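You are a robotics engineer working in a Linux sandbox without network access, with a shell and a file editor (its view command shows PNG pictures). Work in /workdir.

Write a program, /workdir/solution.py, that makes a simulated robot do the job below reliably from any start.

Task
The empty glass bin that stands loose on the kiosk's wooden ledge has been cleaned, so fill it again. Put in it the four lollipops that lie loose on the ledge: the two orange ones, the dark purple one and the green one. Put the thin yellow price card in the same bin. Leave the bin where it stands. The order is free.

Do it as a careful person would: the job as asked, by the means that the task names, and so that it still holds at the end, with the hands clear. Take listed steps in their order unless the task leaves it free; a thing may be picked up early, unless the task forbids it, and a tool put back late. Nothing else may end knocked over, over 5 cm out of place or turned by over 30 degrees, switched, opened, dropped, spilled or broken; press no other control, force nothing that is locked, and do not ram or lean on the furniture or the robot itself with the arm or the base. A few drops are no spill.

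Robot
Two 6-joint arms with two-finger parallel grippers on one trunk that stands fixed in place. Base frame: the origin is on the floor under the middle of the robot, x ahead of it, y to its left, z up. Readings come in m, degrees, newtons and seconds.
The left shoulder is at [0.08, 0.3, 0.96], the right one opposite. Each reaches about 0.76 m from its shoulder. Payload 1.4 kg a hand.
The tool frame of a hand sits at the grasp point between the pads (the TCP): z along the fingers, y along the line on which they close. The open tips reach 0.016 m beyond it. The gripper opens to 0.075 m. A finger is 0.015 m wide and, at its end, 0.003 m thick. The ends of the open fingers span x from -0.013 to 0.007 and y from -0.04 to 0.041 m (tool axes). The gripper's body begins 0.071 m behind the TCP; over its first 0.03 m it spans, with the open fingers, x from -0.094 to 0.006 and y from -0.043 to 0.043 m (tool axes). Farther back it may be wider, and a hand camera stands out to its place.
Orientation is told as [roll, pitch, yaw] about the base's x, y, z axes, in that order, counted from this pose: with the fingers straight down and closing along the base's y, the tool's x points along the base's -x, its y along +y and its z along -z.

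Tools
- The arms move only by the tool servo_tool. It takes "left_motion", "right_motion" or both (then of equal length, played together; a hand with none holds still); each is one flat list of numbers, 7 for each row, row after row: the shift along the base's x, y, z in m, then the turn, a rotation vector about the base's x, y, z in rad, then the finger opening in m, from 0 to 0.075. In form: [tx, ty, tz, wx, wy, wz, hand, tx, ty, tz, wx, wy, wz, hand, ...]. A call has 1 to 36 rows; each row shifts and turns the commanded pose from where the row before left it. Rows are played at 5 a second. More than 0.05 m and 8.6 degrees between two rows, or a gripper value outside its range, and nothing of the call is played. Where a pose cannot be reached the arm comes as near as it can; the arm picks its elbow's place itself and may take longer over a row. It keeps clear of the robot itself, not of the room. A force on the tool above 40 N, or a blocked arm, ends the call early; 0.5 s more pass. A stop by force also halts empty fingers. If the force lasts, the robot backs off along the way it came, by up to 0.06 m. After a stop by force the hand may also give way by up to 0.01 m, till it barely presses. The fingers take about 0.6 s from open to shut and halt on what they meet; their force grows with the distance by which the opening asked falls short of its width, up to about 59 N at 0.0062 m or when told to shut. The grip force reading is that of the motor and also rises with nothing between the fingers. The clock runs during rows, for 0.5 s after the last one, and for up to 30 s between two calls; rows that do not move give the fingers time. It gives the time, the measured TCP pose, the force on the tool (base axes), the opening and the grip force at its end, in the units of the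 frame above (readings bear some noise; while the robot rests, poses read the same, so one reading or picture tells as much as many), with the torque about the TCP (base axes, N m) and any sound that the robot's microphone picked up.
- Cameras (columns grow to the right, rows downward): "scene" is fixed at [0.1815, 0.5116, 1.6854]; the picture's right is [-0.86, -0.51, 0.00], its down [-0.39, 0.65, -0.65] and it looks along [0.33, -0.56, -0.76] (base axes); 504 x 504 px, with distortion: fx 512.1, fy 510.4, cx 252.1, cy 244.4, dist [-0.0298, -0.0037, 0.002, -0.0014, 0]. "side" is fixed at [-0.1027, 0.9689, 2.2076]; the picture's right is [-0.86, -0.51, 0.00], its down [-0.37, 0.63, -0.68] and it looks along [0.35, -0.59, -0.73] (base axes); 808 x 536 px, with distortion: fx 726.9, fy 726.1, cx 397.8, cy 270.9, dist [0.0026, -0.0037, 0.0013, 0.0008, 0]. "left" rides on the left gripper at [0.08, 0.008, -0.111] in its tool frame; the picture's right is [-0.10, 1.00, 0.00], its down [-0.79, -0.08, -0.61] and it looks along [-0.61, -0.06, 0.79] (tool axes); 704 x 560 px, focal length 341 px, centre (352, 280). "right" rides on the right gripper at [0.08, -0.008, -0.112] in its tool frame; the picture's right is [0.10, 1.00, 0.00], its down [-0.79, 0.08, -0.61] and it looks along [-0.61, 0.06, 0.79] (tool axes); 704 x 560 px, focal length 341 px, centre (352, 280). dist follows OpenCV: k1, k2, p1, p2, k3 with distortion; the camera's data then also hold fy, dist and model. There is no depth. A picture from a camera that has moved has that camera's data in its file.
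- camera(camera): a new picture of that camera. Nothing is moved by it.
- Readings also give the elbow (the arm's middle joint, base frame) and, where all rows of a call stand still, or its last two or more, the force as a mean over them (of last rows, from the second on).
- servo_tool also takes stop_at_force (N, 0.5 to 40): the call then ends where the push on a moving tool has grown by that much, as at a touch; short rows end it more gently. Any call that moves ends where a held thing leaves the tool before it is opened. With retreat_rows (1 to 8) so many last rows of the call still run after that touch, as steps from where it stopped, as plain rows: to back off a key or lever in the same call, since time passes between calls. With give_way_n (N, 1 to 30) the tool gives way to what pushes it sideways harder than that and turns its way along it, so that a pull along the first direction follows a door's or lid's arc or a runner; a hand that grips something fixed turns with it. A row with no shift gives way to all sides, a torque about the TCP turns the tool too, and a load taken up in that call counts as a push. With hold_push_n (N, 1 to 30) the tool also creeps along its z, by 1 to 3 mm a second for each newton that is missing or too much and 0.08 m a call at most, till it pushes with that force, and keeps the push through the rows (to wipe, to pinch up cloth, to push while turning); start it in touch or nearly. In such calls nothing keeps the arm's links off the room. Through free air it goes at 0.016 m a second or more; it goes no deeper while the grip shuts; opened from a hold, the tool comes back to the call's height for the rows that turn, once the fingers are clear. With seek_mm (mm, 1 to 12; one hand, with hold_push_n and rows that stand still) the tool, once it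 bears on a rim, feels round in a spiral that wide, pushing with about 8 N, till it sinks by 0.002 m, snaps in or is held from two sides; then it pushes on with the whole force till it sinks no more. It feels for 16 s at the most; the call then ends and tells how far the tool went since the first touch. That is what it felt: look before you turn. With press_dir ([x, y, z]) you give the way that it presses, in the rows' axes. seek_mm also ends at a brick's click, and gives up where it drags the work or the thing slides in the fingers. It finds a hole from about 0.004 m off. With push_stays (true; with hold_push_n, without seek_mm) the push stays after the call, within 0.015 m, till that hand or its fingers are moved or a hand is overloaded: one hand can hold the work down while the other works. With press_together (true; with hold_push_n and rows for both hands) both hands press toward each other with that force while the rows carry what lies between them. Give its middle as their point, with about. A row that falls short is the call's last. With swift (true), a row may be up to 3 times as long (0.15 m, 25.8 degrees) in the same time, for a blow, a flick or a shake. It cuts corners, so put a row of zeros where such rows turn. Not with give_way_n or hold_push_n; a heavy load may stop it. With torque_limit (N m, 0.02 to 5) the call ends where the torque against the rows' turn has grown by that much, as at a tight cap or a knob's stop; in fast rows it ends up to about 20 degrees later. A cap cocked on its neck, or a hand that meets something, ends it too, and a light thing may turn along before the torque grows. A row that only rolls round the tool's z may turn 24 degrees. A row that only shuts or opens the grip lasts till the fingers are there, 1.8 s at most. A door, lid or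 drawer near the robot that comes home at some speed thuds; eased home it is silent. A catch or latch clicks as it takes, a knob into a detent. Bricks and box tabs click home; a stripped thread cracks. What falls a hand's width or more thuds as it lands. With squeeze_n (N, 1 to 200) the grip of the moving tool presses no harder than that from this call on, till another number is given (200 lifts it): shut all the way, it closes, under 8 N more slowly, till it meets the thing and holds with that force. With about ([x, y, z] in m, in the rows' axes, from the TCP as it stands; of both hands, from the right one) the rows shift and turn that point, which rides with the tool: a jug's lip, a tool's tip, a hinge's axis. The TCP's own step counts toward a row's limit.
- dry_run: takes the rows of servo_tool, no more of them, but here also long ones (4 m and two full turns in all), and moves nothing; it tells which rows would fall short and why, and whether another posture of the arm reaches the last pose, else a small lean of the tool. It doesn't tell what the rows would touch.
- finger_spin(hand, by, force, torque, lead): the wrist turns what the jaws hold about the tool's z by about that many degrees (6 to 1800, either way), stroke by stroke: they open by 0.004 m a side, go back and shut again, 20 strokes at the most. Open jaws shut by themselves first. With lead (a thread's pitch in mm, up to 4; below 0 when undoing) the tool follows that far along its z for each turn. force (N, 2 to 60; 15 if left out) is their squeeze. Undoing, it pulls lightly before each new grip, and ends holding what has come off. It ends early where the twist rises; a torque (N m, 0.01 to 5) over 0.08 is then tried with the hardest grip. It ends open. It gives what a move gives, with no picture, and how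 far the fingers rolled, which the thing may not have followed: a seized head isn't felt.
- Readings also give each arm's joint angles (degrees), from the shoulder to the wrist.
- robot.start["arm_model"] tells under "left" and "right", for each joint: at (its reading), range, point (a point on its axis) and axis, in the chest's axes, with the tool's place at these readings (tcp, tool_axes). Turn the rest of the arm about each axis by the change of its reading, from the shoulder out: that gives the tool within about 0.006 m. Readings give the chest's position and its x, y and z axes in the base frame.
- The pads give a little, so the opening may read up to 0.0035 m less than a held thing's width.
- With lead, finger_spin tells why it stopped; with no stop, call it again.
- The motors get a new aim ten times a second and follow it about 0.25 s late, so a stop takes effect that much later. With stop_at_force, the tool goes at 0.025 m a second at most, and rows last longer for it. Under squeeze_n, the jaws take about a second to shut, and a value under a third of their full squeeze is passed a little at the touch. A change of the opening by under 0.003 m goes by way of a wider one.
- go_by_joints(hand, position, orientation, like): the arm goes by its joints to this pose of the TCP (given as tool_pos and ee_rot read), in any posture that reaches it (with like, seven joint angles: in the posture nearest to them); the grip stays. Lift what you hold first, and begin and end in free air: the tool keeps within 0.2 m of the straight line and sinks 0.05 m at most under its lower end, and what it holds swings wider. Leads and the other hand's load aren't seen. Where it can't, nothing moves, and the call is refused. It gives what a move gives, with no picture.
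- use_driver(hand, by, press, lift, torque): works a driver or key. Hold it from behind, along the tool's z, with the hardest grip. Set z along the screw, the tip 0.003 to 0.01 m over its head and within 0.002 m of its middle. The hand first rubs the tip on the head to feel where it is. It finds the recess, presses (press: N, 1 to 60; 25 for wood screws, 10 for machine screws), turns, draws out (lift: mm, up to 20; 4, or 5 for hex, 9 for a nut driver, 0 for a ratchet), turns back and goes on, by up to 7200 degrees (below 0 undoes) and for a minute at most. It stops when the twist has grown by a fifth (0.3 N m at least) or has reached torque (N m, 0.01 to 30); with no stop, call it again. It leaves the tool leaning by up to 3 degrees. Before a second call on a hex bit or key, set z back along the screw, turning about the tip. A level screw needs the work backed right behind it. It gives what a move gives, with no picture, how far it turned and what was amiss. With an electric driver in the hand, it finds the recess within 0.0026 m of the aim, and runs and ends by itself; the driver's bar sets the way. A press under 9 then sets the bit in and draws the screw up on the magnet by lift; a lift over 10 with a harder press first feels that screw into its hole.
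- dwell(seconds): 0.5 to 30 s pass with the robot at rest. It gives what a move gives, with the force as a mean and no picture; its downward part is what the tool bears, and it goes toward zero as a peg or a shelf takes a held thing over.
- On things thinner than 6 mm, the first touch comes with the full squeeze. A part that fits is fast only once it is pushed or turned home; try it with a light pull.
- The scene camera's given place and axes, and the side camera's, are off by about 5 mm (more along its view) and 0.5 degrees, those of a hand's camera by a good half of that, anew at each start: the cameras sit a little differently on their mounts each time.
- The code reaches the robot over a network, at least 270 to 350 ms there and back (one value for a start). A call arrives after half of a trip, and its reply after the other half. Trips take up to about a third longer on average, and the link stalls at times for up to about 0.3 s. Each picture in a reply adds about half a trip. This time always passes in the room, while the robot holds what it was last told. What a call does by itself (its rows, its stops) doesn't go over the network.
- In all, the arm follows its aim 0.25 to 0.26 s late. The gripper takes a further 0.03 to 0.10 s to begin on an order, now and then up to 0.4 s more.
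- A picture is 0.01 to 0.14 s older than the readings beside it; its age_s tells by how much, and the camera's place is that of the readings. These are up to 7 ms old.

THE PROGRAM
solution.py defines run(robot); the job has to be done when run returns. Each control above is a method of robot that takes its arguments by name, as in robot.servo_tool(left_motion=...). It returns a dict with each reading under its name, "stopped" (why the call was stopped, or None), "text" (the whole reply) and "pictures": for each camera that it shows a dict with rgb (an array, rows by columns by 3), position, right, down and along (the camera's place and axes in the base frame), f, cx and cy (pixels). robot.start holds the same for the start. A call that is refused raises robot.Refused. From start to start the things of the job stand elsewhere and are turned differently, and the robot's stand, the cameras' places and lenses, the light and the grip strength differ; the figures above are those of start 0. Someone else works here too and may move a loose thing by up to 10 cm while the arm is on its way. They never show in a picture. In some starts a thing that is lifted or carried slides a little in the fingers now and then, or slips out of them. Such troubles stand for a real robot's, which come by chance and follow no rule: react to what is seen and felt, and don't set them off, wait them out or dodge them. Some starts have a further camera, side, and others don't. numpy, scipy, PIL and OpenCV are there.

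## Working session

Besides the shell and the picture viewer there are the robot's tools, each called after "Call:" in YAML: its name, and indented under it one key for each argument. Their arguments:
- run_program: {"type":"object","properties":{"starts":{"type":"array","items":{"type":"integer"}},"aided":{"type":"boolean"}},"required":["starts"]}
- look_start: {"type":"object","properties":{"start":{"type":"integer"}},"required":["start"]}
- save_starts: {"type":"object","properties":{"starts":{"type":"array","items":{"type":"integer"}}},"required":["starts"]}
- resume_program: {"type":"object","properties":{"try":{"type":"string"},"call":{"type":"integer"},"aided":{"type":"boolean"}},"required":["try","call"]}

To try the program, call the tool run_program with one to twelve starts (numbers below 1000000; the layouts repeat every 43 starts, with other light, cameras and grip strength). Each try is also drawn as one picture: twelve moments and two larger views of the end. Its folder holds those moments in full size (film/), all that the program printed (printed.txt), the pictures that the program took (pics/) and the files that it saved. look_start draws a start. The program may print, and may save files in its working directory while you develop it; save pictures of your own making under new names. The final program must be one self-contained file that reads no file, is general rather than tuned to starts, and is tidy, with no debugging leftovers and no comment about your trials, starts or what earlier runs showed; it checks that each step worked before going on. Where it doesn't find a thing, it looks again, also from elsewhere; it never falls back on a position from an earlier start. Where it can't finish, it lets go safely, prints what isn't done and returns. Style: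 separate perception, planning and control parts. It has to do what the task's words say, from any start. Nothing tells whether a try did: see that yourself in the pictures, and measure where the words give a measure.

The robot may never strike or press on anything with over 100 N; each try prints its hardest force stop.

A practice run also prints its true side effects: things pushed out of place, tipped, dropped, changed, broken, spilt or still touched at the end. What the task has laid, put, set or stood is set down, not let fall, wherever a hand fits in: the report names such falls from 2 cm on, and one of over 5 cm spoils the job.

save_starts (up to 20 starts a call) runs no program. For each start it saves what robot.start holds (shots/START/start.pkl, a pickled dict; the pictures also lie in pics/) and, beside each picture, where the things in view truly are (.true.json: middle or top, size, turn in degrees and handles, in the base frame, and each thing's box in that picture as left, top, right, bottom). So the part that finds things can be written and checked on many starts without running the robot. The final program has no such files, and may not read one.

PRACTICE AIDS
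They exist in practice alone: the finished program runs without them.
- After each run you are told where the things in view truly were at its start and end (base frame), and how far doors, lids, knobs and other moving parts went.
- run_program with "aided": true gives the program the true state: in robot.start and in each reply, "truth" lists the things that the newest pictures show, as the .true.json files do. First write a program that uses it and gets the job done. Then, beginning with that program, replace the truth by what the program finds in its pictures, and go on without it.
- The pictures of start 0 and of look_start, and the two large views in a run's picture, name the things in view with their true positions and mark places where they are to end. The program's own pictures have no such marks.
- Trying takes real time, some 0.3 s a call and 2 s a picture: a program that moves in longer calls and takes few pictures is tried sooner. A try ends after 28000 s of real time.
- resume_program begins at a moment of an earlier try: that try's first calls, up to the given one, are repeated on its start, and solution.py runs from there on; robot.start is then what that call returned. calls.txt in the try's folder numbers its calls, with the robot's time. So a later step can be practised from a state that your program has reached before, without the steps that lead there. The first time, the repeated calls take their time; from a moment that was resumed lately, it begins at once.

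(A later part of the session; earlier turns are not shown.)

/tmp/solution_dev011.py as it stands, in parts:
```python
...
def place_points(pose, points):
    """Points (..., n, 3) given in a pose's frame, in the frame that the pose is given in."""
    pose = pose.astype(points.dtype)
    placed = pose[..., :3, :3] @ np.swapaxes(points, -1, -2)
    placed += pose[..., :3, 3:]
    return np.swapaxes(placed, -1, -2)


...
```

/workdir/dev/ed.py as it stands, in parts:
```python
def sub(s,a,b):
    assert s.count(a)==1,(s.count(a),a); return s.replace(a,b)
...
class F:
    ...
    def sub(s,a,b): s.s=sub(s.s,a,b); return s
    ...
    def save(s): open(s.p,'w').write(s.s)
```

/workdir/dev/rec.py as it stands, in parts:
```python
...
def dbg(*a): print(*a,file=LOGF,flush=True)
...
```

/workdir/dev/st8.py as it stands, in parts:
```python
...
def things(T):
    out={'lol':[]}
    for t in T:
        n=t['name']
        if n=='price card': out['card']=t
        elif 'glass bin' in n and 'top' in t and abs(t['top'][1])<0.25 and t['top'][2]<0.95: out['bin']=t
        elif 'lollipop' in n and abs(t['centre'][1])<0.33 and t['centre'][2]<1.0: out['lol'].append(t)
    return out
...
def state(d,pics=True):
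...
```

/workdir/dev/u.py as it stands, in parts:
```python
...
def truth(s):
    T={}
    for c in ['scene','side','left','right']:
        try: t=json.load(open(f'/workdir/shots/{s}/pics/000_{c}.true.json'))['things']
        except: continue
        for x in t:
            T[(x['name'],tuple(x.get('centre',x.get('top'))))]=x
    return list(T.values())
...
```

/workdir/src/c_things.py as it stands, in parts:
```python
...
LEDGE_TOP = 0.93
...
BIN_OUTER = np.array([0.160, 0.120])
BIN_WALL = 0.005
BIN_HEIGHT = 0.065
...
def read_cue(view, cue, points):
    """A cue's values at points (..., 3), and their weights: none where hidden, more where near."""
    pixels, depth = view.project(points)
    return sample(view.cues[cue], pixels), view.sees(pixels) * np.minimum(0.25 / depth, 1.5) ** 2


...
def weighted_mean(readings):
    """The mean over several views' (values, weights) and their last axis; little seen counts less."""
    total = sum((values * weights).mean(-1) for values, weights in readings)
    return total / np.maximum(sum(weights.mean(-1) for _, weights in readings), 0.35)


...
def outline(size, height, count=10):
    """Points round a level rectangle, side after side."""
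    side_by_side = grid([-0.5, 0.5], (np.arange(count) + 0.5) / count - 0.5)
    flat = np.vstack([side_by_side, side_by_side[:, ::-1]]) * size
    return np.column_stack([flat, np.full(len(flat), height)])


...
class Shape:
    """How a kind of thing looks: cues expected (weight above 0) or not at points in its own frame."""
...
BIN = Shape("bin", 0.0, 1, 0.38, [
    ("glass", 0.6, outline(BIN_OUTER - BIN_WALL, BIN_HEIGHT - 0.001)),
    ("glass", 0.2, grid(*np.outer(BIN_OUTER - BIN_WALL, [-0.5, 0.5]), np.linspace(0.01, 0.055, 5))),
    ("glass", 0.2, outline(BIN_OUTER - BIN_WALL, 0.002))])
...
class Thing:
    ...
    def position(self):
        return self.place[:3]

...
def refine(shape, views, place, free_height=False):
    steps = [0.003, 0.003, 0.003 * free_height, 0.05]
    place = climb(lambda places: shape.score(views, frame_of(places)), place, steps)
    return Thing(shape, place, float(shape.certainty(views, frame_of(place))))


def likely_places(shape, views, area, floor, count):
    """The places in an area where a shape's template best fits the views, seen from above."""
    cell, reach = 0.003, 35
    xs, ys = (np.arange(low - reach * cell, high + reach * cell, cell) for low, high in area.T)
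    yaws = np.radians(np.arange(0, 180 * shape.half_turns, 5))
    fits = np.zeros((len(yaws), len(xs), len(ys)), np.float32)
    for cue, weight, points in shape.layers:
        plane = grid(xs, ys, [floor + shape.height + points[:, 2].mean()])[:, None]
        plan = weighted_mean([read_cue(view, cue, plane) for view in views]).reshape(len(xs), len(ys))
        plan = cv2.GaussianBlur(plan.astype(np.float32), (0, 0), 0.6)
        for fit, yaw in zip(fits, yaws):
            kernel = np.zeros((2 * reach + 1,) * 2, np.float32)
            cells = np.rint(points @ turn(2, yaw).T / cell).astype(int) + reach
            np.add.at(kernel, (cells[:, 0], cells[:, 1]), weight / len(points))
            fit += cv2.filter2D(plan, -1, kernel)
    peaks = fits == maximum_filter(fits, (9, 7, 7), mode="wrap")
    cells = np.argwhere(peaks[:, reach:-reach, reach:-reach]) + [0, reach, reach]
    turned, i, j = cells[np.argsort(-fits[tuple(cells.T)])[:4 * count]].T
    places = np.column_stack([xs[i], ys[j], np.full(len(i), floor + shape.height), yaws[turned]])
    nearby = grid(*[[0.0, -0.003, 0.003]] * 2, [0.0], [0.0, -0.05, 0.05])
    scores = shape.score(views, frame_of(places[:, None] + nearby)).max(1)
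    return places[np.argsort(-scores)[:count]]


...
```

```bash
cd /workdir; cat dev/rec.py; cat dev/ed.py; cat dev/st8.py; cat dev/b1.py; cat dev/p7.py; cat dev/p1.py; ls runs | tail -40; ls dev
```

```text
import pickle, time, traceback
np.set_printoptions(linewidth=200, suppress=True, precision=3)
LOGF=open('dbg.txt','w')
def dbg(*a): print(*a,file=LOGF,flush=True)
def att(p):
    z=p[:3,2]; az=np.degrees(np.arctan2(z[1],z[0])); t=np.degrees(np.arccos(-z[2])); R=attitude(az,t).T@p[:3,:3]
    return '%d/%d/%d'%(round(az),round(t),round(np.degrees(np.arctan2(R[1,0],R[0,0]))))
class Rec:
    """development recorder"""
    def __init__(s,robot): s.r=robot; s.start=robot.start; s.Refused=robot.Refused; s.log=[]; s.notes=[]; s.pics=0
    def __getattr__(s,name):
        def call(**kw):
            r=getattr(s.r,name)(**kw)
            c=dict(r); c['pictures']={k:{a:b for a,b in p.items() if a!='rgb'} for k,p in r.get('pictures',{}).items()}
            s.pics+=len(c['pictures'])
            if r.get('stopped'): dbg('  STOPPED',len(s.log)+1,r['stopped'])
            s.log.append((name,kw,c)); return r
        return call
    def save(s):
        st=dict(s.start); st['pictures']={k:{a:b for a,b in p.items() if a!='rgb'} for k,p in st['pictures'].items()}
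        pickle.dump((st,s.log,s.notes),open('rec.pkl','wb'))
def spy(owner,name,tell,before=None):
    f=owner[name] if isinstance(owner,dict) else getattr(owner,name)
    def g(*a,**k):
        if before: before(*a,**k)
        r=f(*a,**k); tell(r,*a,**k); return r
    if isinstance(owner,dict): owner[name]=g
    else: setattr(owner,name,g)
def tr(r):
    """truth of the things of the job"""
    out=[]
    for t in r.get('truth',[]):
        n=t['name']; c=t.get('centre',t.get('top'))
        if n=='price card' or ('lollipop' in n and abs(c[1])<0.36 and c[2]<1.15): out.append('%s(%d %d %d %d)'%(n[0],*np.round(np.array(c)*1e3),t.get('yaw',0)))
    return ' '.join(out)
def run(robot):
    r=Rec(robot); G=globals(); depth=[0]
    at=lambda: '[c%d p%d]'%(len(r.log),r.pics)
    _print=print
    def loud(*a,**k):
        _print(*a,**k)
        if 'file' not in k: dbg(at(),'PRINT',*a)
    G['print']=loud
    def f0(*a,**k): depth[0]+=1; f0.all=[]
    def f1(res,shape,views,*a,**k):
        depth[0]-=1; rest=[t.certainty for t in f0.all if not any(shape.overlap(t,o) for o in res)]
        (len(a)<2 or shape is BIN) and dbg(at(),'find',shape.name+('-in' if len(a)>1 else ''),len(views),*['%s %.2f;'%(t.place,t.certainty) for t in res],'next %.2f'%max(rest,default=0))
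    spy(G,'find',f1,f0)
    spy(G,'refine',lambda t,shape,views,place,*a,**k: f0.all.append(t) if depth[0] else dbg(at(),'refine',shape.name,len(views),t.place,'d',((t.place-place)*[1e3,1e3,1e3,57.3]).round(1),'%.2f'%t.certainty))
    spy(Job,'note_contents',lambda x,j,vs: dbg(at(),'contents',['%.2f'%t.certainty for t in j.filled],j.lollipops_in,j.card_in))
    spy(Calibration,'solve',lambda s,*a: dbg(at(),'calib %.2f'%s))
    def lev(l,arms,views,b):
        dbg(at(),l); r.notes.append(('cal',{h:(a.errors,a.levelling) for h,a in arms.items()},(l.front,l.right_end),[v.wobble for v in views]))
    spy(G,'measure_ledge',lev)
    def en(res,hand,way):
        e=step_between(way[0],hand.pose); dbg(at(),'entered',(e[:3]*1e3).round(1),np.degrees(e[3:]).round(1),'F',hand.reply[hand.name+'_contact_force'],'lows',[round(1e3*(n[4][2,3]-n[3][2,3])) for n in r.notes[en.k:] if n[0]=='move'])
    def en0(*a): en.k=len(r.notes)
    spy(Hand,'enter',en,en0)
    spy(Hand,'grip',lambda w,hand,*a,**k: dbg(at(),'grip',hand.name,w,hand.reply[hand.name+'_grip_force']))
    spy(Hand,'release',lambda w,hand,*a,**k: dbg(at(),'release',hand.name,hand.opening))
    spy(Hand,'play',lambda w,hand,steps,**k: 'hold_push_n' in k and dbg(at(),'rub',(np.sum(steps,0)*np.r_[[1e3]*3,[57.3]*3]).round(0),(hand.pose[:3,3]*1e3).round(1),att(hand.pose),hand.reply[hand.name+'_contact_force']))
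    spy(Hand,'ease_off',lambda w,hand,sl: dbg(at(),'ease_off',(sl*np.r_[[1e3]*3,[57.3]*3]).round(0),(hand.pose[:3,3]*1e3).round(1),att(hand.pose)))
    two=lambda tag: lambda p,P,t,*a: dbg(at(),tag,P.arm.hand,t.place,att(p[0].pose),'%.1f'%p[0].cost,'o%.3f'%p[0].opening,att(p[1].pose),'%.1f'%p[1].cost,p[0].pose[:3,3],p[1].pose[:3,3])
    spy(Planner,'lollipop_to_bin',two('PLAN')); spy(Planner,'card_to_edge',two('DRAG')); spy(Planner,'card_to_bin',two('CARD'))
    def put(p,P,held,*a):
        dbg(at(),'PUT',att(p.pose),'%.1f'%p.cost,(p.pose@held)[:3,3]); r.notes.append(('put',len(r.log),p.way,held))
    spy(Planner,'lollipop_into_bin',put); spy(Planner,'card_into_bin',put)
    def ro(res,P,start,goal,opening,load):
        q=joint_path(P.arm,P.arm.joints_for(np.concatenate([start[None],np.reshape(res,(-1,4,4))])),0.008); pts=place_points(P.arm.true_pose(q),P.hand(opening,load))
        room=P.space.room(pts); k=room.argmin()
        if room[k]<0.008 and 1<k<len(q)-2: dbg(at(),'tight route %.1f'%(room[k]*1e3),k,len(q),att(start),att(goal))
    spy(Planner,'route',ro)
    spy(Hand,'move',lambda res,hand,poses,*a,**k: r.notes.append(('move',len(r.log),hand.name,np.reshape(poses,(-1,4,4))[-1],hand.pose)))
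    if 'more_spies' in G: more_spies(r,at)
    try: main(r)
    finally:
        r.save(); dbg('cpu %.0f'%time.process_time())
def sub(s,a,b):
    assert s.count(a)==1,(s.count(a),a); return s.replace(a,b)
def between(s,a,b,new):
    i=s.index(a); j=s.index(b,i); return s[:i]+new+s[j:]
class F:
    def __init__(s,p): s.p='/workdir/'+p; s.s=open(s.p).read()
    def sub(s,a,b): s.s=sub(s.s,a,b); return s
    def between(s,a,b,n): s.s=between(s.s,a,b,n); return s
    def save(s): open(s.p,'w').write(s.s)
from u import *
import time,re
src(); globals().update({k:v for k,v in vars(sys.modules["__main__"]).items() if not k.startswith("__")})
np.set_printoptions(linewidth=200,suppress=True,precision=3)
exec(open('p1.py').read().split('def att')[1].split("if __name__")[0].join(['def att','']))
def things(T):
    out={'lol':[]}
    for t in T:
        n=t['name']
        if n=='price card': out['card']=t
        elif 'glass bin' in n and 'top' in t and abs(t['top'][1])<0.25 and t['top'][2]<0.95: out['bin']=t
        elif 'lollipop' in n and abs(t['centre'][1])<0.33 and t['centre'][2]<1.0: out['lol'].append(t)
    return out
def head(t): return np.array([*(np.array(t['centre'])-0.0352*heading(np.radians(t['yaw'])))[:2],t['centre'][2]+0.0055,np.radians(t['yaw'])])
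def state(d,pics=True):
    st,log,notes=rec(d) if pics else pickle.load(open(f'/workdir/runs/{d}/rec.pkl','rb'))
    cal=[n for n in notes if n[0]=='cal'][-1]; arms={h:Arm(st,h) for h in HANDS}
    for h,a in arms.items(): a.errors,a.levelling=cal[1][h]
    b=[l for l in open(f'/workdir/runs/{d}/dbg.txt') if re.search(r'find bin \d+ \[',l)][0]
    b=np.array([float(x) for x in re.search(r'find bin \d+ \[(.*?)\]',b).group(1).split()]); b[2]=0.93
    V=[]; last=st
    if pics:
      for i,(n,kw,r) in enumerate(log):
        for c,p in r['pictures'].items():
            if c in HANDS:
                v=View(p,arms[c],last[c+'_opening']); v.call=i+1; v.truth=things(r.get('truth',[])); V.append(v)
                if len(V)<=len(cal[3]): v.wobble=cal[3][len(V)-1]; v.locate()
        if n!='camera': last=r
    return st,log,notes,arms,Space(Ledge(*cal[2]),Thing(BIN,b,1)),V
from st8 import *
def variant(w,gap,name='bin'):
    L=list(BIN.layers[:3])
    if w: L.append(('glass',-w,np.vstack([outline(BIN_OUTER-BIN_WALL+s*gap,BIN_HEIGHT-0.001) for s in (-1,1)])))
    return Shape('bin',0.0,1,0.0,L)
VAR=[variant(0,0),variant(0.4,0.02),variant(0.7,0.02),variant(0.7,0.028)]
for d in sys.argv[1:]:
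    st,log,notes,arms,space,V=state(d)
    ends=[int(re.search(r' p(\d+)\]',l)[1]) for l in open(f'/workdir/runs/{d}/dbg.txt') if 'find bin 2' in l]
    t0=things(st['truth']).get('bin') or [v.truth['bin'] for v in V if 'bin' in v.truth][0]
    area=space.ledge.area+[[0.05,0.05],[-0.05,-0.05]]
    rows=[]
    for e in ends[:14]:
        vs=V[e-2:e]; t=[v.truth['bin'] for v in vs if 'bin' in v.truth]
        if not t: continue
        true=space.bin.place+np.r_[np.subtract(t[0]['top'],t0['top'])[:2],0,np.radians(t[0]['yaw']-t0['yaw'])]
        if np.linalg.norm(np.mean([v.position[1] for v in vs])-true[1])>0.17: continue
        row=[]
        for S in VAR:
            c=[refine(S,vs,p) for p in likely_places(S,vs,area,LEDGE_TOP,6)]
            ok=lambda x: np.linalg.norm(x.position-true[:3])<0.012 and abs(np.sin(x.place[3]-true[3]))<0.12
            row+=[max([x.certainty for x in c if ok(x)],default=0),max([x.certainty for x in c if not ok(x)],default=0)]
        rows.append(row)
    R=np.array(rows); print(d,len(R),' | '.join('true %.2f..%.2f false %.2f gap %.2f'%(R[:,2*i].min(),np.median(R[:,2*i]),R[:,2*i+1].max(),(R[:,2*i]-R[:,2*i+1]).min()) for i in range(len(VAR))),flush=True)
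exec(open('p1.py').read().split("if __name__")[0])
def terms(P,take,l,others):
    o=take.opening; way=take.way; pts=P.hand(o)
    return dict(elbow=np.degrees(P.arm.joints_for(take.pose)[2]),slack=np.degrees(P.arm.slack(way).min()),room=1e3*P.space.room(place_points(way,pts)).min(),
      cam=1e3*P.space.over_ledge(place_points(way,P.camera)).min(),desc=1e3*stick_from_fingers(way[:3],l.frame,o,o).min(),clos=1e3*stick_from_fingers(take.pose,l.frame,np.asarray(0.029),o),
      lift=1e3*(take.pose[2,3]-(l.position-take.pose[:3,:3]@BALL_GRIP)[2]),op=1e3*o,nb=min(99,1e3*lollipop_distance(place_points(way[:3],pts),others).min()))
if __name__=='__main__':
  for s in map(int,sys.argv[1:]):
    arms,ledge,b,L,card=layout(s); sp=Space(ledge,b); filled=[]
    while L:
        l=min(L,key=lambda l:l.position[0]); L.remove(l)
        hs=[h for h in HANDS if SIDE[h]*l.position[1]>-0.2]
        R={h:Planner(arms[h],sp).lollipop_to_bin(l,L,filled) for h in hs}; h=min(R,key=lambda h:R[h][0].cost+R[h][1].cost); r=R[h]
        f=r[1].pose@np.linalg.inv(r[0].pose)@l.frame; filled.append(Thing(LOLLIPOP,np.r_[f[:2,3],0.9485,np.arctan2(f[1,0],f[0,0])],1))
        t=terms(Planner(arms[h],sp),r[0],l,L); pe=np.degrees(arms[h].joints_for(r[1].way)[:,2].min())
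        if r[0].cost>5 or t['elbow']<26 or pe<24: print(s,'F%.2f'%ledge.front,h[0],'at %3d %4d %4d'%(1e3*(l.position[0]-ledge.front),1e3*l.position[1],np.degrees(l.place[3])),att(r[0].pose).ljust(11),'%4.0f'%r[0].cost,' '.join('%s %.0f'%kv for kv in t.items()),'| put',att(r[1].pose),'%.0f e%.0f f%.0f'%(r[1].cost,pe,r[1].fall*1e3),flush=True)
from u import *
import time
src()
np.set_printoptions(linewidth=200,suppress=True,precision=3)
def layout(s):
    d=load(s); T=truth(s); arms={h:Arm(d,h) for h in HANDS}
    lol=sorted([t for t in T if 'lollipop' in t['name'] and t['centre'][2]<0.95 and abs(t['centre'][1])<0.33],key=lambda t:t['centre'][1])
    o=[t for t in lol if abs(t['yaw']+30)<0.5 and 'dotted' not in t['name']][-1]; o=np.array(o['centre'][:2])-[0.565,0.148]
    L=[Thing(LOLLIPOP,np.r_[(np.array(t['centre'])-0.0352*heading(np.radians(t['yaw'])))[:2],0.9445,np.radians(t['yaw'])],1) for t in lol]
    b=[t for t in T if 'glass bin' in t['name'] and 'top' in t]; b=b[0] if b else dict(top=[0.565+o[0],0.015+o[1]],yaw=-90)
    c=[t for t in T if t['name']=='price card'][0]
    return arms,Ledge(0.5+o[0],-0.255+o[1]),Thing(BIN,np.r_[b['top'][:2],0.93,np.radians(b['yaw']+90)],1),L,Thing(CARD,np.r_[c['centre'],np.radians(c['yaw'])],1)
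def att(p):
    z=p[:3,2]; az=np.degrees(np.arctan2(z[1],z[0])); t=np.degrees(np.arccos(-z[2])); R=attitude(az,t).T@p[:3,:3]
    return '%d/%d/%d'%(round(az),round(t),round(np.degrees(np.arctan2(R[1,0],R[0,0]))))
if __name__=='__main__':
  for s in map(int,sys.argv[1:]):
    arms,ledge,b,L,card=layout(s); sp=Space(ledge,b); filled=[]; out=''; t0=time.time()
    while L:
        l=min(L,key=lambda l:l.position[0]); L.remove(l); h='left' if l.position[1]>b.position[1] else 'right'
        P=Planner(arms[h],sp); r=P.lollipop_to_bin(l,L,filled)
        
        f=r[1].pose@np.linalg.inv(r[0].pose)@l.frame; filled.append(Thing(LOLLIPOP,np.r_[f[:2,3],0.9485,np.arctan2(f[1,0],f[0,0])],1))
        out+=f' | {h[0]} {att(r[0].pose)} {r[0].cost:.1f}>{att(r[1].pose)} {r[1].cost:.1f} d{(f[2,3]-0.9485)*1e3:.0f}'
    print(s,out,'%.0fs'%(time.time()-t0),flush=True)
006_start6
006_start8
007_start1
007_start3
008_start1
008_start10
008_start12
008_start2
008_start22
008_start28
008_start37
008_start4
008_start5
008_start6
008_start8
008_start9
009_start5
010_start5
011_start44
011_start45
011_start47
011_start51
011_start55
011_start71
012_start51
013_start51
014_start51
015_start51
016_start51
017_start46
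017_start65
017_start69
017_start74
017_start94
017_start98
018_start98
019_start98
020_start98
021_start98
022_start98
b1.py
ba1.py
ba2.py
ba3.py
base.py
c1.py
c2.py
c3.py
c4.py
c5.py
c6.py
c7.py
c8.py
cache.py
e1.py
e2.py
e3.py
ed.py
errfit.py
fr.py
g1.py
g2.py
g3.py
gt.pkl
h1.py
k1.py
k2.py
k3.py
k4.py
k5.py
kin.py
m.py
mkres.py
p1.py
p2.py
p3.py
p4.py
p5.py
p6.py
p7.py
p8.py
plotmap.py
r1.py
rb.py
rec.py
sfm.py
sfm2.py
sfm3.pkl
sfm3.py
st8.py
summ.py
summ2.py
t1.py
t10.py
t11.py
t12.pkl
t12.py
t12_0.pkl
t12_1.pkl
t13.py
t14.py
t2.py
t3.py
t4.py
t5.py
t6.py
t7.py
t8.py
t9.py
u.py
x1.py
x2.py
x3.py
```

View /workdir/start0/pics/000_side.png

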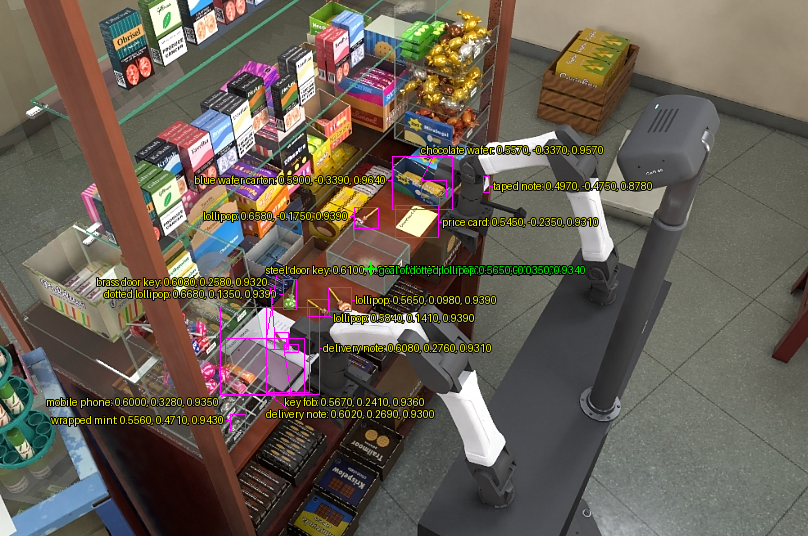

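```bash
cd /workdir; cat dev/u.py; cat dev/m.py; cat dev/t7.py; cat runs/017_start46/dbg.txt | cut -c1-190 | head -70
```

```text
import pickle,json,cv2,numpy as np
def load(s): return pickle.load(open(f'/workdir/shots/{s}/start.pkl','rb'))
def truth(s):
    T={}
    for c in ['scene','side','left','right']:
        try: t=json.load(open(f'/workdir/shots/{s}/pics/000_{c}.true.json'))['things']
        except: continue
        for x in t:
            T[(x['name'],tuple(x.get('centre',x.get('top'))))]=x
    return list(T.values())
def project(p,P):
    P=np.asarray(P,float)
    d=P-np.asarray(p['position'])
    z=d@np.asarray(p['along']); x=d@np.asarray(p['right'])/z; y=d@np.asarray(p['down'])/z
    if p.get('dist') is not None:
        k1,k2,p1,p2,k3=p['dist']; r2=x*x+y*y
        k=1+k1*r2+k2*r2*r2+k3*r2**3
        x,y=x*k+2*p1*x*y+p2*(r2+2*x*x), y*k+p1*(r2+2*y*y)+2*p2*x*y
    return np.stack([p['cx']+p['f']*x,p['cy']+p.get('fy',p['f'])*y],-1)
def top(p,z=0.93,x0=0.42,x1=0.82,y0=-0.42,y1=0.42,res=0.001):
    X,Y=np.meshgrid(np.arange(x1,x0,-res),np.arange(y1,y0,-res),indexing='ij')
    uv=project(p,np.stack([X,Y,np.full_like(X,z)],-1)).astype(np.float32)
    return cv2.remap(p['rgb'],uv[...,0],uv[...,1],cv2.INTER_CUBIC)
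def save(n,im): cv2.imwrite('/workdir/v/'+n,np.ascontiguousarray(im[...,::-1]))
def box_edges(c,sx,sy,z0,z1,yaw):
    a=np.radians(yaw); R=np.array([[np.cos(a),-np.sin(a)],[np.sin(a),np.cos(a)]])
    q=np.array([[1,1],[-1,1],[-1,-1],[1,-1]])*[sx/2,sy/2]@R.T+np.array(c[:2])
    lo=np.c_[q,np.full(4,z0)]; hi=np.c_[q,np.full(4,z1)]
    return [(lo[i],lo[(i+1)%4]) for i in range(4)]+[(hi[i],hi[(i+1)%4]) for i in range(4)]+[(lo[i],hi[i]) for i in range(4)]
def draw_edges(im,p,E,col,k=1,off=(0,0)):
    for a,b in E:
        P=np.linspace(a,b,12)
        if ((P-p['position'])@p['along']).min()<0.01: continue
        uv=(project(p,P)-off+0.5)*k-0.5
        cv2.polylines(im,[(uv*16).astype(np.int32)],False,col,1,cv2.LINE_AA,4)
def runlog(d): return pickle.load(open(f'/workdir/runs/{d}/log.pkl','rb'))
import glob,os
def src(*names):
    g={}
    for f in sorted(glob.glob('/workdir/src/*.py')):
        if not names or os.path.basename(f)[0] in names: exec(compile(open(f).read(),f,'exec'),sys.modules['__main__'].__dict__)
import sys
def rec(d):
    """start, log, notes with pictures put back"""
    st,log,notes=pickle.load(open(f'/workdir/runs/{d}/rec.pkl','rb'))
    files=sorted(glob.glob(f'/workdir/runs/{d}/pics/*.png'),key=lambda f:int(os.path.basename(f).split('_')[0]))
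    pics=[(c,p) for n,kw,r in log for c,p in r['pictures'].items()]
    for (c,p),f in zip(pics,files[len(files)-len(pics):]):
        assert f.endswith(c+'.png'),(f,c)
        p['rgb']=cv2.imread(f)[...,::-1].copy(); p['file']=f
    return st,log,notes
def montage(ims,cols,scale=1.0):
    ims=[cv2.resize(i,None,fx=scale,fy=scale,interpolation=cv2.INTER_AREA) if scale!=1 else i for i in ims]
    h=max(i.shape[0] for i in ims); w=max(i.shape[1] for i in ims)
    out=np.zeros((h*((len(ims)+cols-1)//cols),w*cols,3),np.uint8)
    for k,i in enumerate(ims): out[k//cols*h:k//cols*h+i.shape[0],k%cols*w:k%cols*w+i.shape[1]]=i
    return out
from u import *
d=sys.argv[1]; cols=int(sys.argv[2]); sc=float(sys.argv[3])
files=sorted([f for f in glob.glob(f'/workdir/runs/{d}/pics/*.png') if not os.path.basename(f).startswith('000')],key=lambda f:int(os.path.basename(f).split('_')[0]))
ims=[]
for a in sys.argv[4:]:
    r=a.split('-')
    for k in range(int(r[0]),int(r[-1])+1):
        im=cv2.imread(files[k-1])[...,::-1].copy()
        if im.shape[0]==560: im=im[:400,82:622].copy()
        cv2.putText(im,str(k),(5,25),0,0.9,(255,255,0),2); ims.append(im)
save('m.png',montage(ims,cols,sc))
from st8 import *
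for d in sys.argv[1:]:
    try: st,log,notes=pickle.load(open(f'/workdir/runs/{d}/rec.pkl','rb'))
    except Exception as e: continue
    last={}; out=[]; known=[]
    for c,(n,kw,r) in enumerate([('s',{},st)]+log):
        T=things(r.get('truth',[]))
        if 'bin' in T:
            v=np.r_[np.array(T['bin']['top'][:2])*1e3,T['bin']['yaw']]
            if 'b' in last and np.abs(v-last['b']).max()>2.5: out.append('c%d bin%s'%(c,(v-last['b']).astype(int)))
            if 'b' not in last or np.abs(v-last['b']).max()>2.5: last['b']=v
        holding=any(n!='camera' and r[h+'_opening']<0.035 for h in HANDS) if n!='camera' else holding
        for t in T['lol']+([T['card']] if 'card' in T else []):
            p=np.array(t['centre'])*1e3
            if p[2]<941.5 and not any(np.abs(p-k).max()<6 for k in known):
                inb='b' in last and np.abs(p[:2]-last['b'][:2]).max()<70
                if c>40 and not inb and not(t['name']=='price card' and holding): out.append('c%d %s%s'%(c,t['name'][0],p.astype(int)))
                known.append(p)
    print(d,'; '.join(out)[:600])
[c36 p16] calib 0.66
[c36 p16] find bin 16 [0.561 0.016 0.928 0.   ] 0.64; next 0.00
[c36 p16] Ledge(front=np.float64(0.4951250000000001), right_end=np.float64(-0.2520000000000001))
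[c36 p16] refine bin 16 [0.56  0.016 0.93  0.   ] d [-0.8 -0.4  0.   0. ] 0.65
[c61 p28] find bin 12 [0.561 0.017 0.93  0.   ] 0.55; next 0.00
[c61 p28] contents [] 0 False
[c61 p28] find lollipop 12 [0.531 0.167 0.945 5.753] 0.89; [0.547 0.201 0.945 6.009] 0.82; [ 0.622  0.2    0.945 -0.006] 0.67; [ 0.591 -0.089  0.945  5.996] 0.54; next 0.35
[c61 p28] find card 12 [ 0.579 -0.198  0.931  0.038] 0.96; next 0.58
[c61 p28] PLAN left [0.531 0.167 0.945 5.753] -57/27/10 1.7 o0.052 -15/36/-13 1.8 [0.53  0.169 0.951] [0.534 0.006 0.958]
[c61 p28] PLAN right [0.531 0.167 0.945 5.753] 9/69/11 5.6 o0.052 7/51/2 5.7 [0.526 0.166 0.948] [0.546 0.022 0.969]
[c66 p30] find lollipop 2 [0.546 0.202 0.945 6.028] 0.89; [0.531 0.168 0.945 5.747] 0.85; [0.623 0.204 0.945 6.265] 0.70; next 0.00
[c66 p30] PLAN left [0.531 0.168 0.945 5.747] -51/25/18 2.3 o0.051 -20/38/-17 1.7 [0.529 0.17  0.952] [0.533 0.003 0.958]
[c69 p30] entered [-1.1 -0.1 -0.7] [ 0.1  0.3 -0.1] F [6.3, -0.4, 1.3] lows [-4, -1]
[c70 p30] grip left 0.0298 26.0
[c75 p32] find bin 2 [0.561 0.015 0.93  0.   ] 0.61; [0.615 0.164 0.93  2.113] 0.45; next 0.00
[c75 p32] PUT -17/35/-12 1.3 [0.537 0.004 0.951]
[c80 p32] entered [0.2 0.2 0.1] [-0.1  0.1 -0.4] F [1.2, -2.2, 0.5] lows [-3, 3, 7, 0]
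[c81 p32] release left 0.0364
[c86 p34] find bin 2 [ 0.562  0.017  0.93  -0.013] 0.53; [0.586 0.152 0.93  1.558] 0.48; next 0.00
[c86 p34] contents ['0.66'] 1 False
[c86 p34] PLAN left [0.547 0.201 0.945 6.009] -38/31/3 0.7 o0.051 -13/32/-11 5.6 [0.544 0.204 0.949] [0.521 0.018 0.966]
[c86 p34] PLAN right [0.547 0.201 0.945 6.009] 19/71/9 1.8 o0.049 13/52/4 7.8 [0.542 0.2   0.946] [0.542 0.03  0.974]
[c90 p36] find lollipop 2 [0.547 0.203 0.945 6.009] 0.89; [0.622 0.202 0.945 0.   ] 0.76; next 0.00
[c90 p36] PLAN left [0.547 0.203 0.945 6.009] -32/29/4 0.7 o0.050 -13/32/-11 5.4 [0.544 0.205 0.949] [0.521 0.019 0.965]
[c93 p36] entered [ 0.  -1.6  0.8] [-0.1 -0.2  0.1] F [-0.6, -0.5, 0.7] lows [2, 1]
[c94 p36] grip left 0.0272 26.1
[c99 p38] find bin 2 [ 0.561  0.015  0.93  -0.006] 0.59; [0.612 0.15  0.93  1.546] 0.41; next 0.00
[c99 p38] PUT -19/33/-16 5.2 [0.521 0.013 0.963]
[c105 p38] entered [ 0.1  0.6 -1.2] [ 0.   0.1 -0.2] F [-3.3, 2.3, -1.7] lows [0, -2, 2, 2, -1]
[c106 p38] release left 0.0359
[c111 p40] find bin 2 [ 0.562  0.017  0.93  -0.013] 0.54; [0.57  0.153 0.93  1.552] 0.46; [0.618 0.197 0.93  2.643] 0.44; next 0.00
[c111 p40] contents ['0.69', '0.66'] 2 False
[c111 p40] PLAN left [ 0.591 -0.089  0.945  5.996] 13/75/10 3.0 o0.041 8/53/3 9.0 [ 0.586 -0.09   0.945] [0.54  0.026 0.977]
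[c111 p40] PLAN right [ 0.591 -0.089  0.945  5.996] 19/45/8 2.5 o0.047 23/42/16 4.1 [ 0.587 -0.09   0.95 ] [0.533 0.034 0.965]
[c116 p42] find lollipop 2 [ 0.591 -0.086  0.945  5.959] 0.77; [0.549 0.001 0.945 0.53 ] 0.73; next 0.17
[c116 p42] PLAN right [ 0.591 -0.086  0.945  5.959] 20/52/8 3.3 o0.046 18/45/13 5.1 [ 0.587 -0.088  0.949] [0.533 0.032 0.968]
[c119 p42] entered [ 0.  -0.1  1. ] [ 0.2 -0.1  0.1] F [-3.6, -1.7, 0.6] lows [-1, 1]
[c120 p42] grip right 0.0282 31.9
[c125 p44] find bin 2 [ 0.561  0.016  0.93  -0.006] 0.65; [0.621 0.204 0.93  1.215] 0.38; next 0.00
[c125 p44] PUT 21/47/14 4.4 [0.535 0.035 0.96 ]
[c128 p44] entered [-0.4 -0.1  0.3] [-0.2 -0.  -0.1] F [4.1, 3.5, 2.6] lows [5, 0]
[c129 p44] release right 0.036
[c134 p46] find bin 2 [0.563 0.013 0.93  0.   ] 0.67; [0.627 0.19  0.93  2.524] 0.39; next 0.00
[c134 p46] contents ['0.83', '0.81', '0.74'] 3 False
[c134 p46] PLAN left [ 0.622  0.2    0.945 -0.006] -6/36/4 0.9 o0.050 -33/36/-25 7.2 [0.618 0.201 0.949] [ 0.528 -0.006  0.962]
[c134 p46] PLAN right [ 0.622  0.2    0.945 -0.006] 29/75/44 84.9 o0.038 45/45/4 10.3 [0.617 0.198 0.954] [0.54  0.016 0.981]
[c139 p48] find lollipop 2 [ 0.625  0.203  0.945 -0.019] 0.77; next 0.19
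[c139 p48] PLAN left [ 0.625  0.203  0.945 -0.019] -5/37/-1 1.2 o0.047 -31/35/-26 7.2 [0.621 0.203 0.948] [ 0.528 -0.005  0.961]
[c145 p48] entered [-0.7 -1.3 -2.6] [-0.2  0.2  0.2] F [0.5, 0.3, 1.9] lows [2, 2, 2, 2, -3]
[c146 p48] grip left 0.0275 26.1
[c151 p50] find bin 2 [0.561 0.015 0.93  0.   ] 0.62; next 0.00
[c151 p50] PUT -16/35/-11 7.4 [0.535 0.004 0.954]
[c156 p50] entered [ 7.4 -4.1 18. ] [-1.7 -3.  -0. ] F [-10.8, 6.5, -5.0] lows [8, 17, 16]
[c157 p50] release left 0.0366
[c162 p52] find bin 2 [0.563 0.017 0.93  0.   ] 0.60; [0.583 0.153 0.93  1.571] 0.47; next 0.00
[c162 p52] contents ['0.77', '0.74', '0.71', '0.51'] 4 False
[c162 p52] DRAG left [ 0.579 -0.198  0.931  0.038] -47/52/0 99.6 o0.000 -47/52/0 0.1 [ 0.534 -0.17   0.946] [ 0.502 -0.162  0.946]
[c162 p52] DRAG right [ 0.579 -0.198  0.931  0.038] -5/28/0 1.1 o0.000 -5/28/0 0.2 [ 0.587 -0.191  0.948] [ 0.518 -0.187  0.948]
[c167 p54] find card 2 [ 0.58  -0.201  0.931  0.038] 0.98; next 0.00
[c167 p54] DRAG right [ 0.58  -0.201  0.931  0.038] -3/28/0 1.4 o0.000 -3/28/0 0.2 [ 0.587 -0.189  0.948] [ 0.518 -0.168  0.948]
[c170 p54] entered [ 1.8 -0.1  0.1] [ 0.3 -0.3  0.2] F [-13.0, -3.0, -4.8] lows [-2, 0]
[c171 p55] refine card 1 [ 0.579 -0.2    0.932  0.038] d [-0.4  0.8  0.8  0. ] 0.98
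[c172 p55] rub [0. 0. 0. 0. 0. 0.] [ 590.  -189.2  947.4] -2/29/1 [2.4, 1.0, 2.8]
[c173 p55] rub [-12.   3.   0.  -0.   1.  -0.] [ 589.  -186.5  946.9] -1/31/2 [10.5, 1.5, 4.9]
[c174 p55] rub [-12.   3.   0.  -1.   2.  -0.] [ 586.  -185.7  946.5] -3/31/0 [12.7, 2.1, 6.7]
[c175 p55] rub [-12.   3.   0.   0.   2.   0.] [ 579.4 -185.   946. ] -4/30/-1 [3.1, -0.4, 4.7]
[c176 p55] rub [-12.   3.   0.   0.   1.   0.] [ 574.3 -183.3  945.9] -4/30/0 [12.0, 1.6, 6.3]
[c177 p55] rub [-12.   3.   0.   0.   2.   0.] [ 563.9 -180.5  945.4] -3/29/0 [-0.1, -1.9, 3.4]
[c178 p55] rub [-12.   3.   0.  -0.   0.   0.] [ 553.9 -176.4  945.2] -3/28/0 [7.6, 0.0, 5.7]
[c179 p55] rub [-12.   3.   0.  -0.   0.   0.] [ 539.7 -172.4  946.1] -3/28/1 [8.5, -0.2, 6.5]
```

```bash
cd /workdir/dev; python - <<'E'
from ed import *
F('src/c_things.py').sub("cell, reach = 0.003, 35","cell, reach = 0.003, 40").save()
E
export OMP_NUM_THREADS=1
(timeout 550 python b1.py 017_start94 017_start46 017_start65 > /tmp/b1a.txt 2>&1 &) ; timeout 550 python b1.py 017_start98 017_start69 017_start74 > /tmp/b1b.txt 2>&1; sleep 20; cat /tmp/b1a.txt /tmp/b1b.txt
```

```text
017_start94 6 true 0.37..0.57 false 0.54 gap -0.03 | true 0.34..0.54 false 0.50 gap 0.02 | true 0.32..0.51 false 0.48 gap -0.03 | true 0.34..0.53 false 0.50 gap -0.02
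017_start46 10 true 0.53..0.61 false 0.54 gap 0.05 | true 0.51..0.59 false 0.51 gap 0.08 | true 0.50..0.57 false 0.49 gap 0.07 | true 0.50..0.56 false 0.49 gap 0.07
017_start65 10 true 0.55..0.64 false 0.53 gap 0.13 | true 0.52..0.61 false 0.44 gap 0.14 | true 0.50..0.58 false 0.41 gap 0.14 | true 0.50..0.59 false 0.45 gap 0.14
017_start98 7 true 0.37..0.60 false 0.55 gap -0.06 | true 0.32..0.59 false 0.51 gap -0.06 | true 0.29..0.58 false 0.53 gap -0.06 | true 0.31..0.55 false 0.51 gap -0.09
017_start69 9 true 0.54..0.61 false 0.56 gap 0.04 | true 0.52..0.59 false 0.52 gap 0.06 | true 0.51..0.57 false 0.51 gap 0.05 | true 0.49..0.57 false 0.52 gap 0.02
017_start74 11 true 0.49..0.63 false 0.51 gap 0.07 | true 0.47..0.61 false 0.49 gap 0.11 | true 0.45..0.58 false 0.47 gap 0.11 | true 0.44..0.57 false 0.48 gap 0.09
```

```bash
cd /workdir/dev; cat > b2.py <<'E'
from st8 import *
def sides(vs,frame):
    rim=place_points(frame,outline(BIN_OUTER-BIN_WALL,BIN_HEIGHT-0.001)).reshape(4,-1,3)
    R=[read_cue(v,'glass',rim) for v in vs]
    return weighted_mean(R), sum(w.mean(-1) for _,w in R)
S=Shape('bin',0.0,1,0.0,BIN.layers)
for d in sys.argv[1:]:
    st,log,notes,arms,space,V=state(d)
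    ends=[int(re.search(r' p(\d+)\]',l)[1]) for l in open(f'/workdir/runs/{d}/dbg.txt') if 'find bin 2' in l]
    t0=things(st['truth']).get('bin') or [v.truth['bin'] for v in V if 'bin' in v.truth][0]
    area=space.ledge.area+[[0.05,0.05],[-0.05,-0.05]]
    for e in ends[:8]:
        vs=V[e-2:e]; t=[v.truth['bin'] for v in vs if 'bin' in v.truth]
        if not t: continue
        true=space.bin.place+np.r_[np.subtract(t[0]['top'],t0['top'])[:2],0,np.radians(t[0]['yaw']-t0['yaw'])]
        if np.linalg.norm(np.mean([v.position[1] for v in vs])-true[1])>0.17: continue
        c=[refine(S,vs,p) for p in likely_places(S,vs,area,LEDGE_TOP,6)]
        ok=lambda x: np.linalg.norm(x.position-true[:3])<0.012 and abs(np.sin(x.place[3]-true[3]))<0.12
        out=f'{d[4:]} p{e}'
        for good in (True,False):
            k=[x for x in c if ok(x)==good]
            if not k: out+=' | -'; continue
            x=max(k,key=lambda x:x.certainty); s,w=sides(vs,x.frame)
            out+=' | %.2f d%s s%s w%s'%(x.certainty,((x.place-true)[[0,1,3]]*[1e3,1e3,57.3]).astype(int),s.round(2),w.round(1))
        print(out,flush=True)
E
export OMP_NUM_THREADS=1
(timeout 550 python b2.py 017_start94 017_start46 > /tmp/b1a.txt 2>&1 &) ; timeout 550 python b2.py 017_start98 017_start69 > /tmp/b1b.txt 2>&1; sleep 8; cat /tmp/b1a.txt /tmp/b1b.txt
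```

```text
start94 p32 | 0.37 d[ 0 -2  0] s[0.34 0.22 0.68 0.43] w[1.7 3.7 2.8 2.1] | 0.40 d[   6  245 -156] s[0.   0.73 0.8  0.13] w[0.4 0.7 1.2 0.4]
start46 p32 | 0.61 d[0 0 0] s[0.53 0.8  0.91 0.75] w[2.6 2.4 2.1 3.1] | 0.51 d[  20 -136   88] s[0.16 0.94 0.01 0.3 ] w[0.6 2.6 1.4 0.2]
start46 p34 | 0.53 d[1 0 0] s[0.26 0.79 0.64 0.66] w[2.8 2.9 2.2 3.3] | 0.48 d[ 24 136  89] s[0.81 0.   0.74 0.  ] w[3.1 0.  0.8 1.4]
start46 p38 | 0.59 d[0 0 0] s[0.49 0.77 0.85 0.73] w[2.5 2.4 1.8 3.3] | 0.46 d[  20 -136   89] s[0.2  0.86 0.03 0.15] w[0.6 2.3 1.2 0.5]
start46 p40 | 0.54 d[0 0 0] s[0.34 0.79 0.62 0.68] w[2.8 2.9 2.2 3.3] | 0.46 d[ 22 136  89] s[0.83 0.   0.65 0.  ] w[3.1 0.  0.8 1.4]
start46 p44 | 0.66 d[0 0 0] s[0.79 0.71 0.81 0.66] w[2.3 1.9 3.3 1.9] | 0.42 d[19 19 88] s[0.86 0.19 0.6  0.12] w[2.8 2.1 1.9 2.6]
start46 p46 | 0.67 d[ 1 -3  0] s[0.67 0.8  0.92 0.78] w[3.1 2.5 3.2 2.1] | 0.48 d[22 16 90] s[0.99 0.08 0.71 0.14] w[3.  0.7 2.3 2.8]
start46 p50 | 0.62 d[ 0 -1  0] s[0.51 0.78 0.82 0.82] w[2.8 2.6 1.8 3.4] | 0.54 d[  19 -136   89] s[0.13 0.9  0.04 0.49] w[0.2 2.1 1.  0.2]
start46 p52 | 0.60 d[1 1 0] s[0.33 0.78 0.81 0.77] w[2.7 2.6 2.1 3.2] | 0.47 d[ 22 136  90] s[0.85 0.   0.67 0.  ] w[3.  0.  0.8 1.4]
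start98 p32 | 0.37 d[ 1 -3  0] s[0.16 0.69 0.32 0.52] w[3.1 2.2 2.1 3.4] | 0.42 d[ 22 -21  90] s[0.26 0.61 0.55 0.66] w[1.8 3.2 2.  2.4]
start98 p36 | 0.54 d[ 1 -1  0] s[0.74 0.59 0.63 0.56] w[3.1 2.1 2.8 2. ] | 0.48 d[  22 -136   89] s[0.29 0.73 0.19 0.06] w[0.4 2.7 1.  0.7]
start98 p40 | 0.60 d[3 0 0] s[0.63 0.74 0.74 0.75] w[2.5 2.5 1.7 3.5] | 0.55 d[  25 -137   90] s[0.51 0.92 0.05 0.09] w[0.5 2.4 1.1 0.7]
start98 p42 | 0.61 d[1 2 1] s[0.77 0.72 0.73 0.75] w[3.5 2.3 2.3 2.8] | 0.43 d[ 23 -17  91] s[0.17 0.87 0.69 0.04] w[0.7 2.8 2.3 2.9]
start98 p60 | 0.69 d[ 1 -1  0] s[0.78 0.68 0.63 0.78] w[1.9 1.8 1.5 2.6] | 0.53 d[-18 -20  91] s[0.08 0.81 0.12 0.81] w[0.5 2.7 1.9 1.6]
start98 p62 | 0.60 d[1 0 0] s[0.67 0.81 0.75 0.79] w[3.4 2.4 2.4 2.8] | 0.43 d[  4 116   0] s[0.   0.52 0.9  0.1 ] w[1.6 0.7 2.9 0.6]
start98 p91 | 0.62 d[-1  1  0] s[0.66 0.59 0.87 0.76] w[2.9 2.  3.1 1.8] | 0.46 d[-21  21  90] s[0.89 0.   0.13 0.62] w[3.7 0.5 2.4 2.3]
start69 p32 | 0.64 d[ 1 -3 -1] s[0.72 0.7  0.77 0.81] w[2.7 2.3 2.2 3.2] | 0.56 d[  23 -139   89] s[0.49 0.88 0.21 0.  ] w[0.5 2.6 1.8 0.2]
start69 p34 | 0.61 d[ 1 -1 -1] s[0.66 0.79 0.71 0.85] w[3.4 2.7 2.1 2.9] | 0.48 d[  3 114  -1] s[0.01 0.45 0.91 0.12] w[1.4 0.6 2.9 0.6]
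start69 p38 | 0.60 d[ 0 -2  0] s[0.8  0.73 0.71 0.69] w[2.7 2.5 2.2 3.3] | 0.56 d[  26 -138   89] s[0.46 0.86 0.13 0.  ] w[0.4 2.8 1.1 0. ]
start69 p40 | 0.54 d[ 1 -1 -1] s[0.6  0.62 0.65 0.79] w[3.2 2.7 2.1 3.1] | 0.46 d[ 23 -20  88] s[0.   0.89 0.78 0.18] w[0.7 2.9 2.5 3.1]
start69 p46 | 0.63 d[ 0 -1  0] s[0.79 0.52 0.92 0.78] w[3.1 2.2 3.  1.8] | 0.52 d[ 35 135  89] s[0.76 0.01 0.56 0.  ] w[2.3 0.4 1.  0. ]
start69 p50 | 0.57 d[ 1 -2  0] s[0.48 0.78 0.61 0.82] w[2.5 2.6 1.7 2.9] | 0.46 d[ 23 -22  89] s[0.   0.81 0.79 0.06] w[0.5 2.6 2.2 2.2]
start69 p52 | 0.54 d[ 1 -1 -1] s[0.64 0.65 0.71 0.76] w[3.2 2.7 2.1 3.2] | 0.46 d[ 23 -20  88] s[0.   0.86 0.8  0.25] w[0.7 2.9 2.5 3.1]
```

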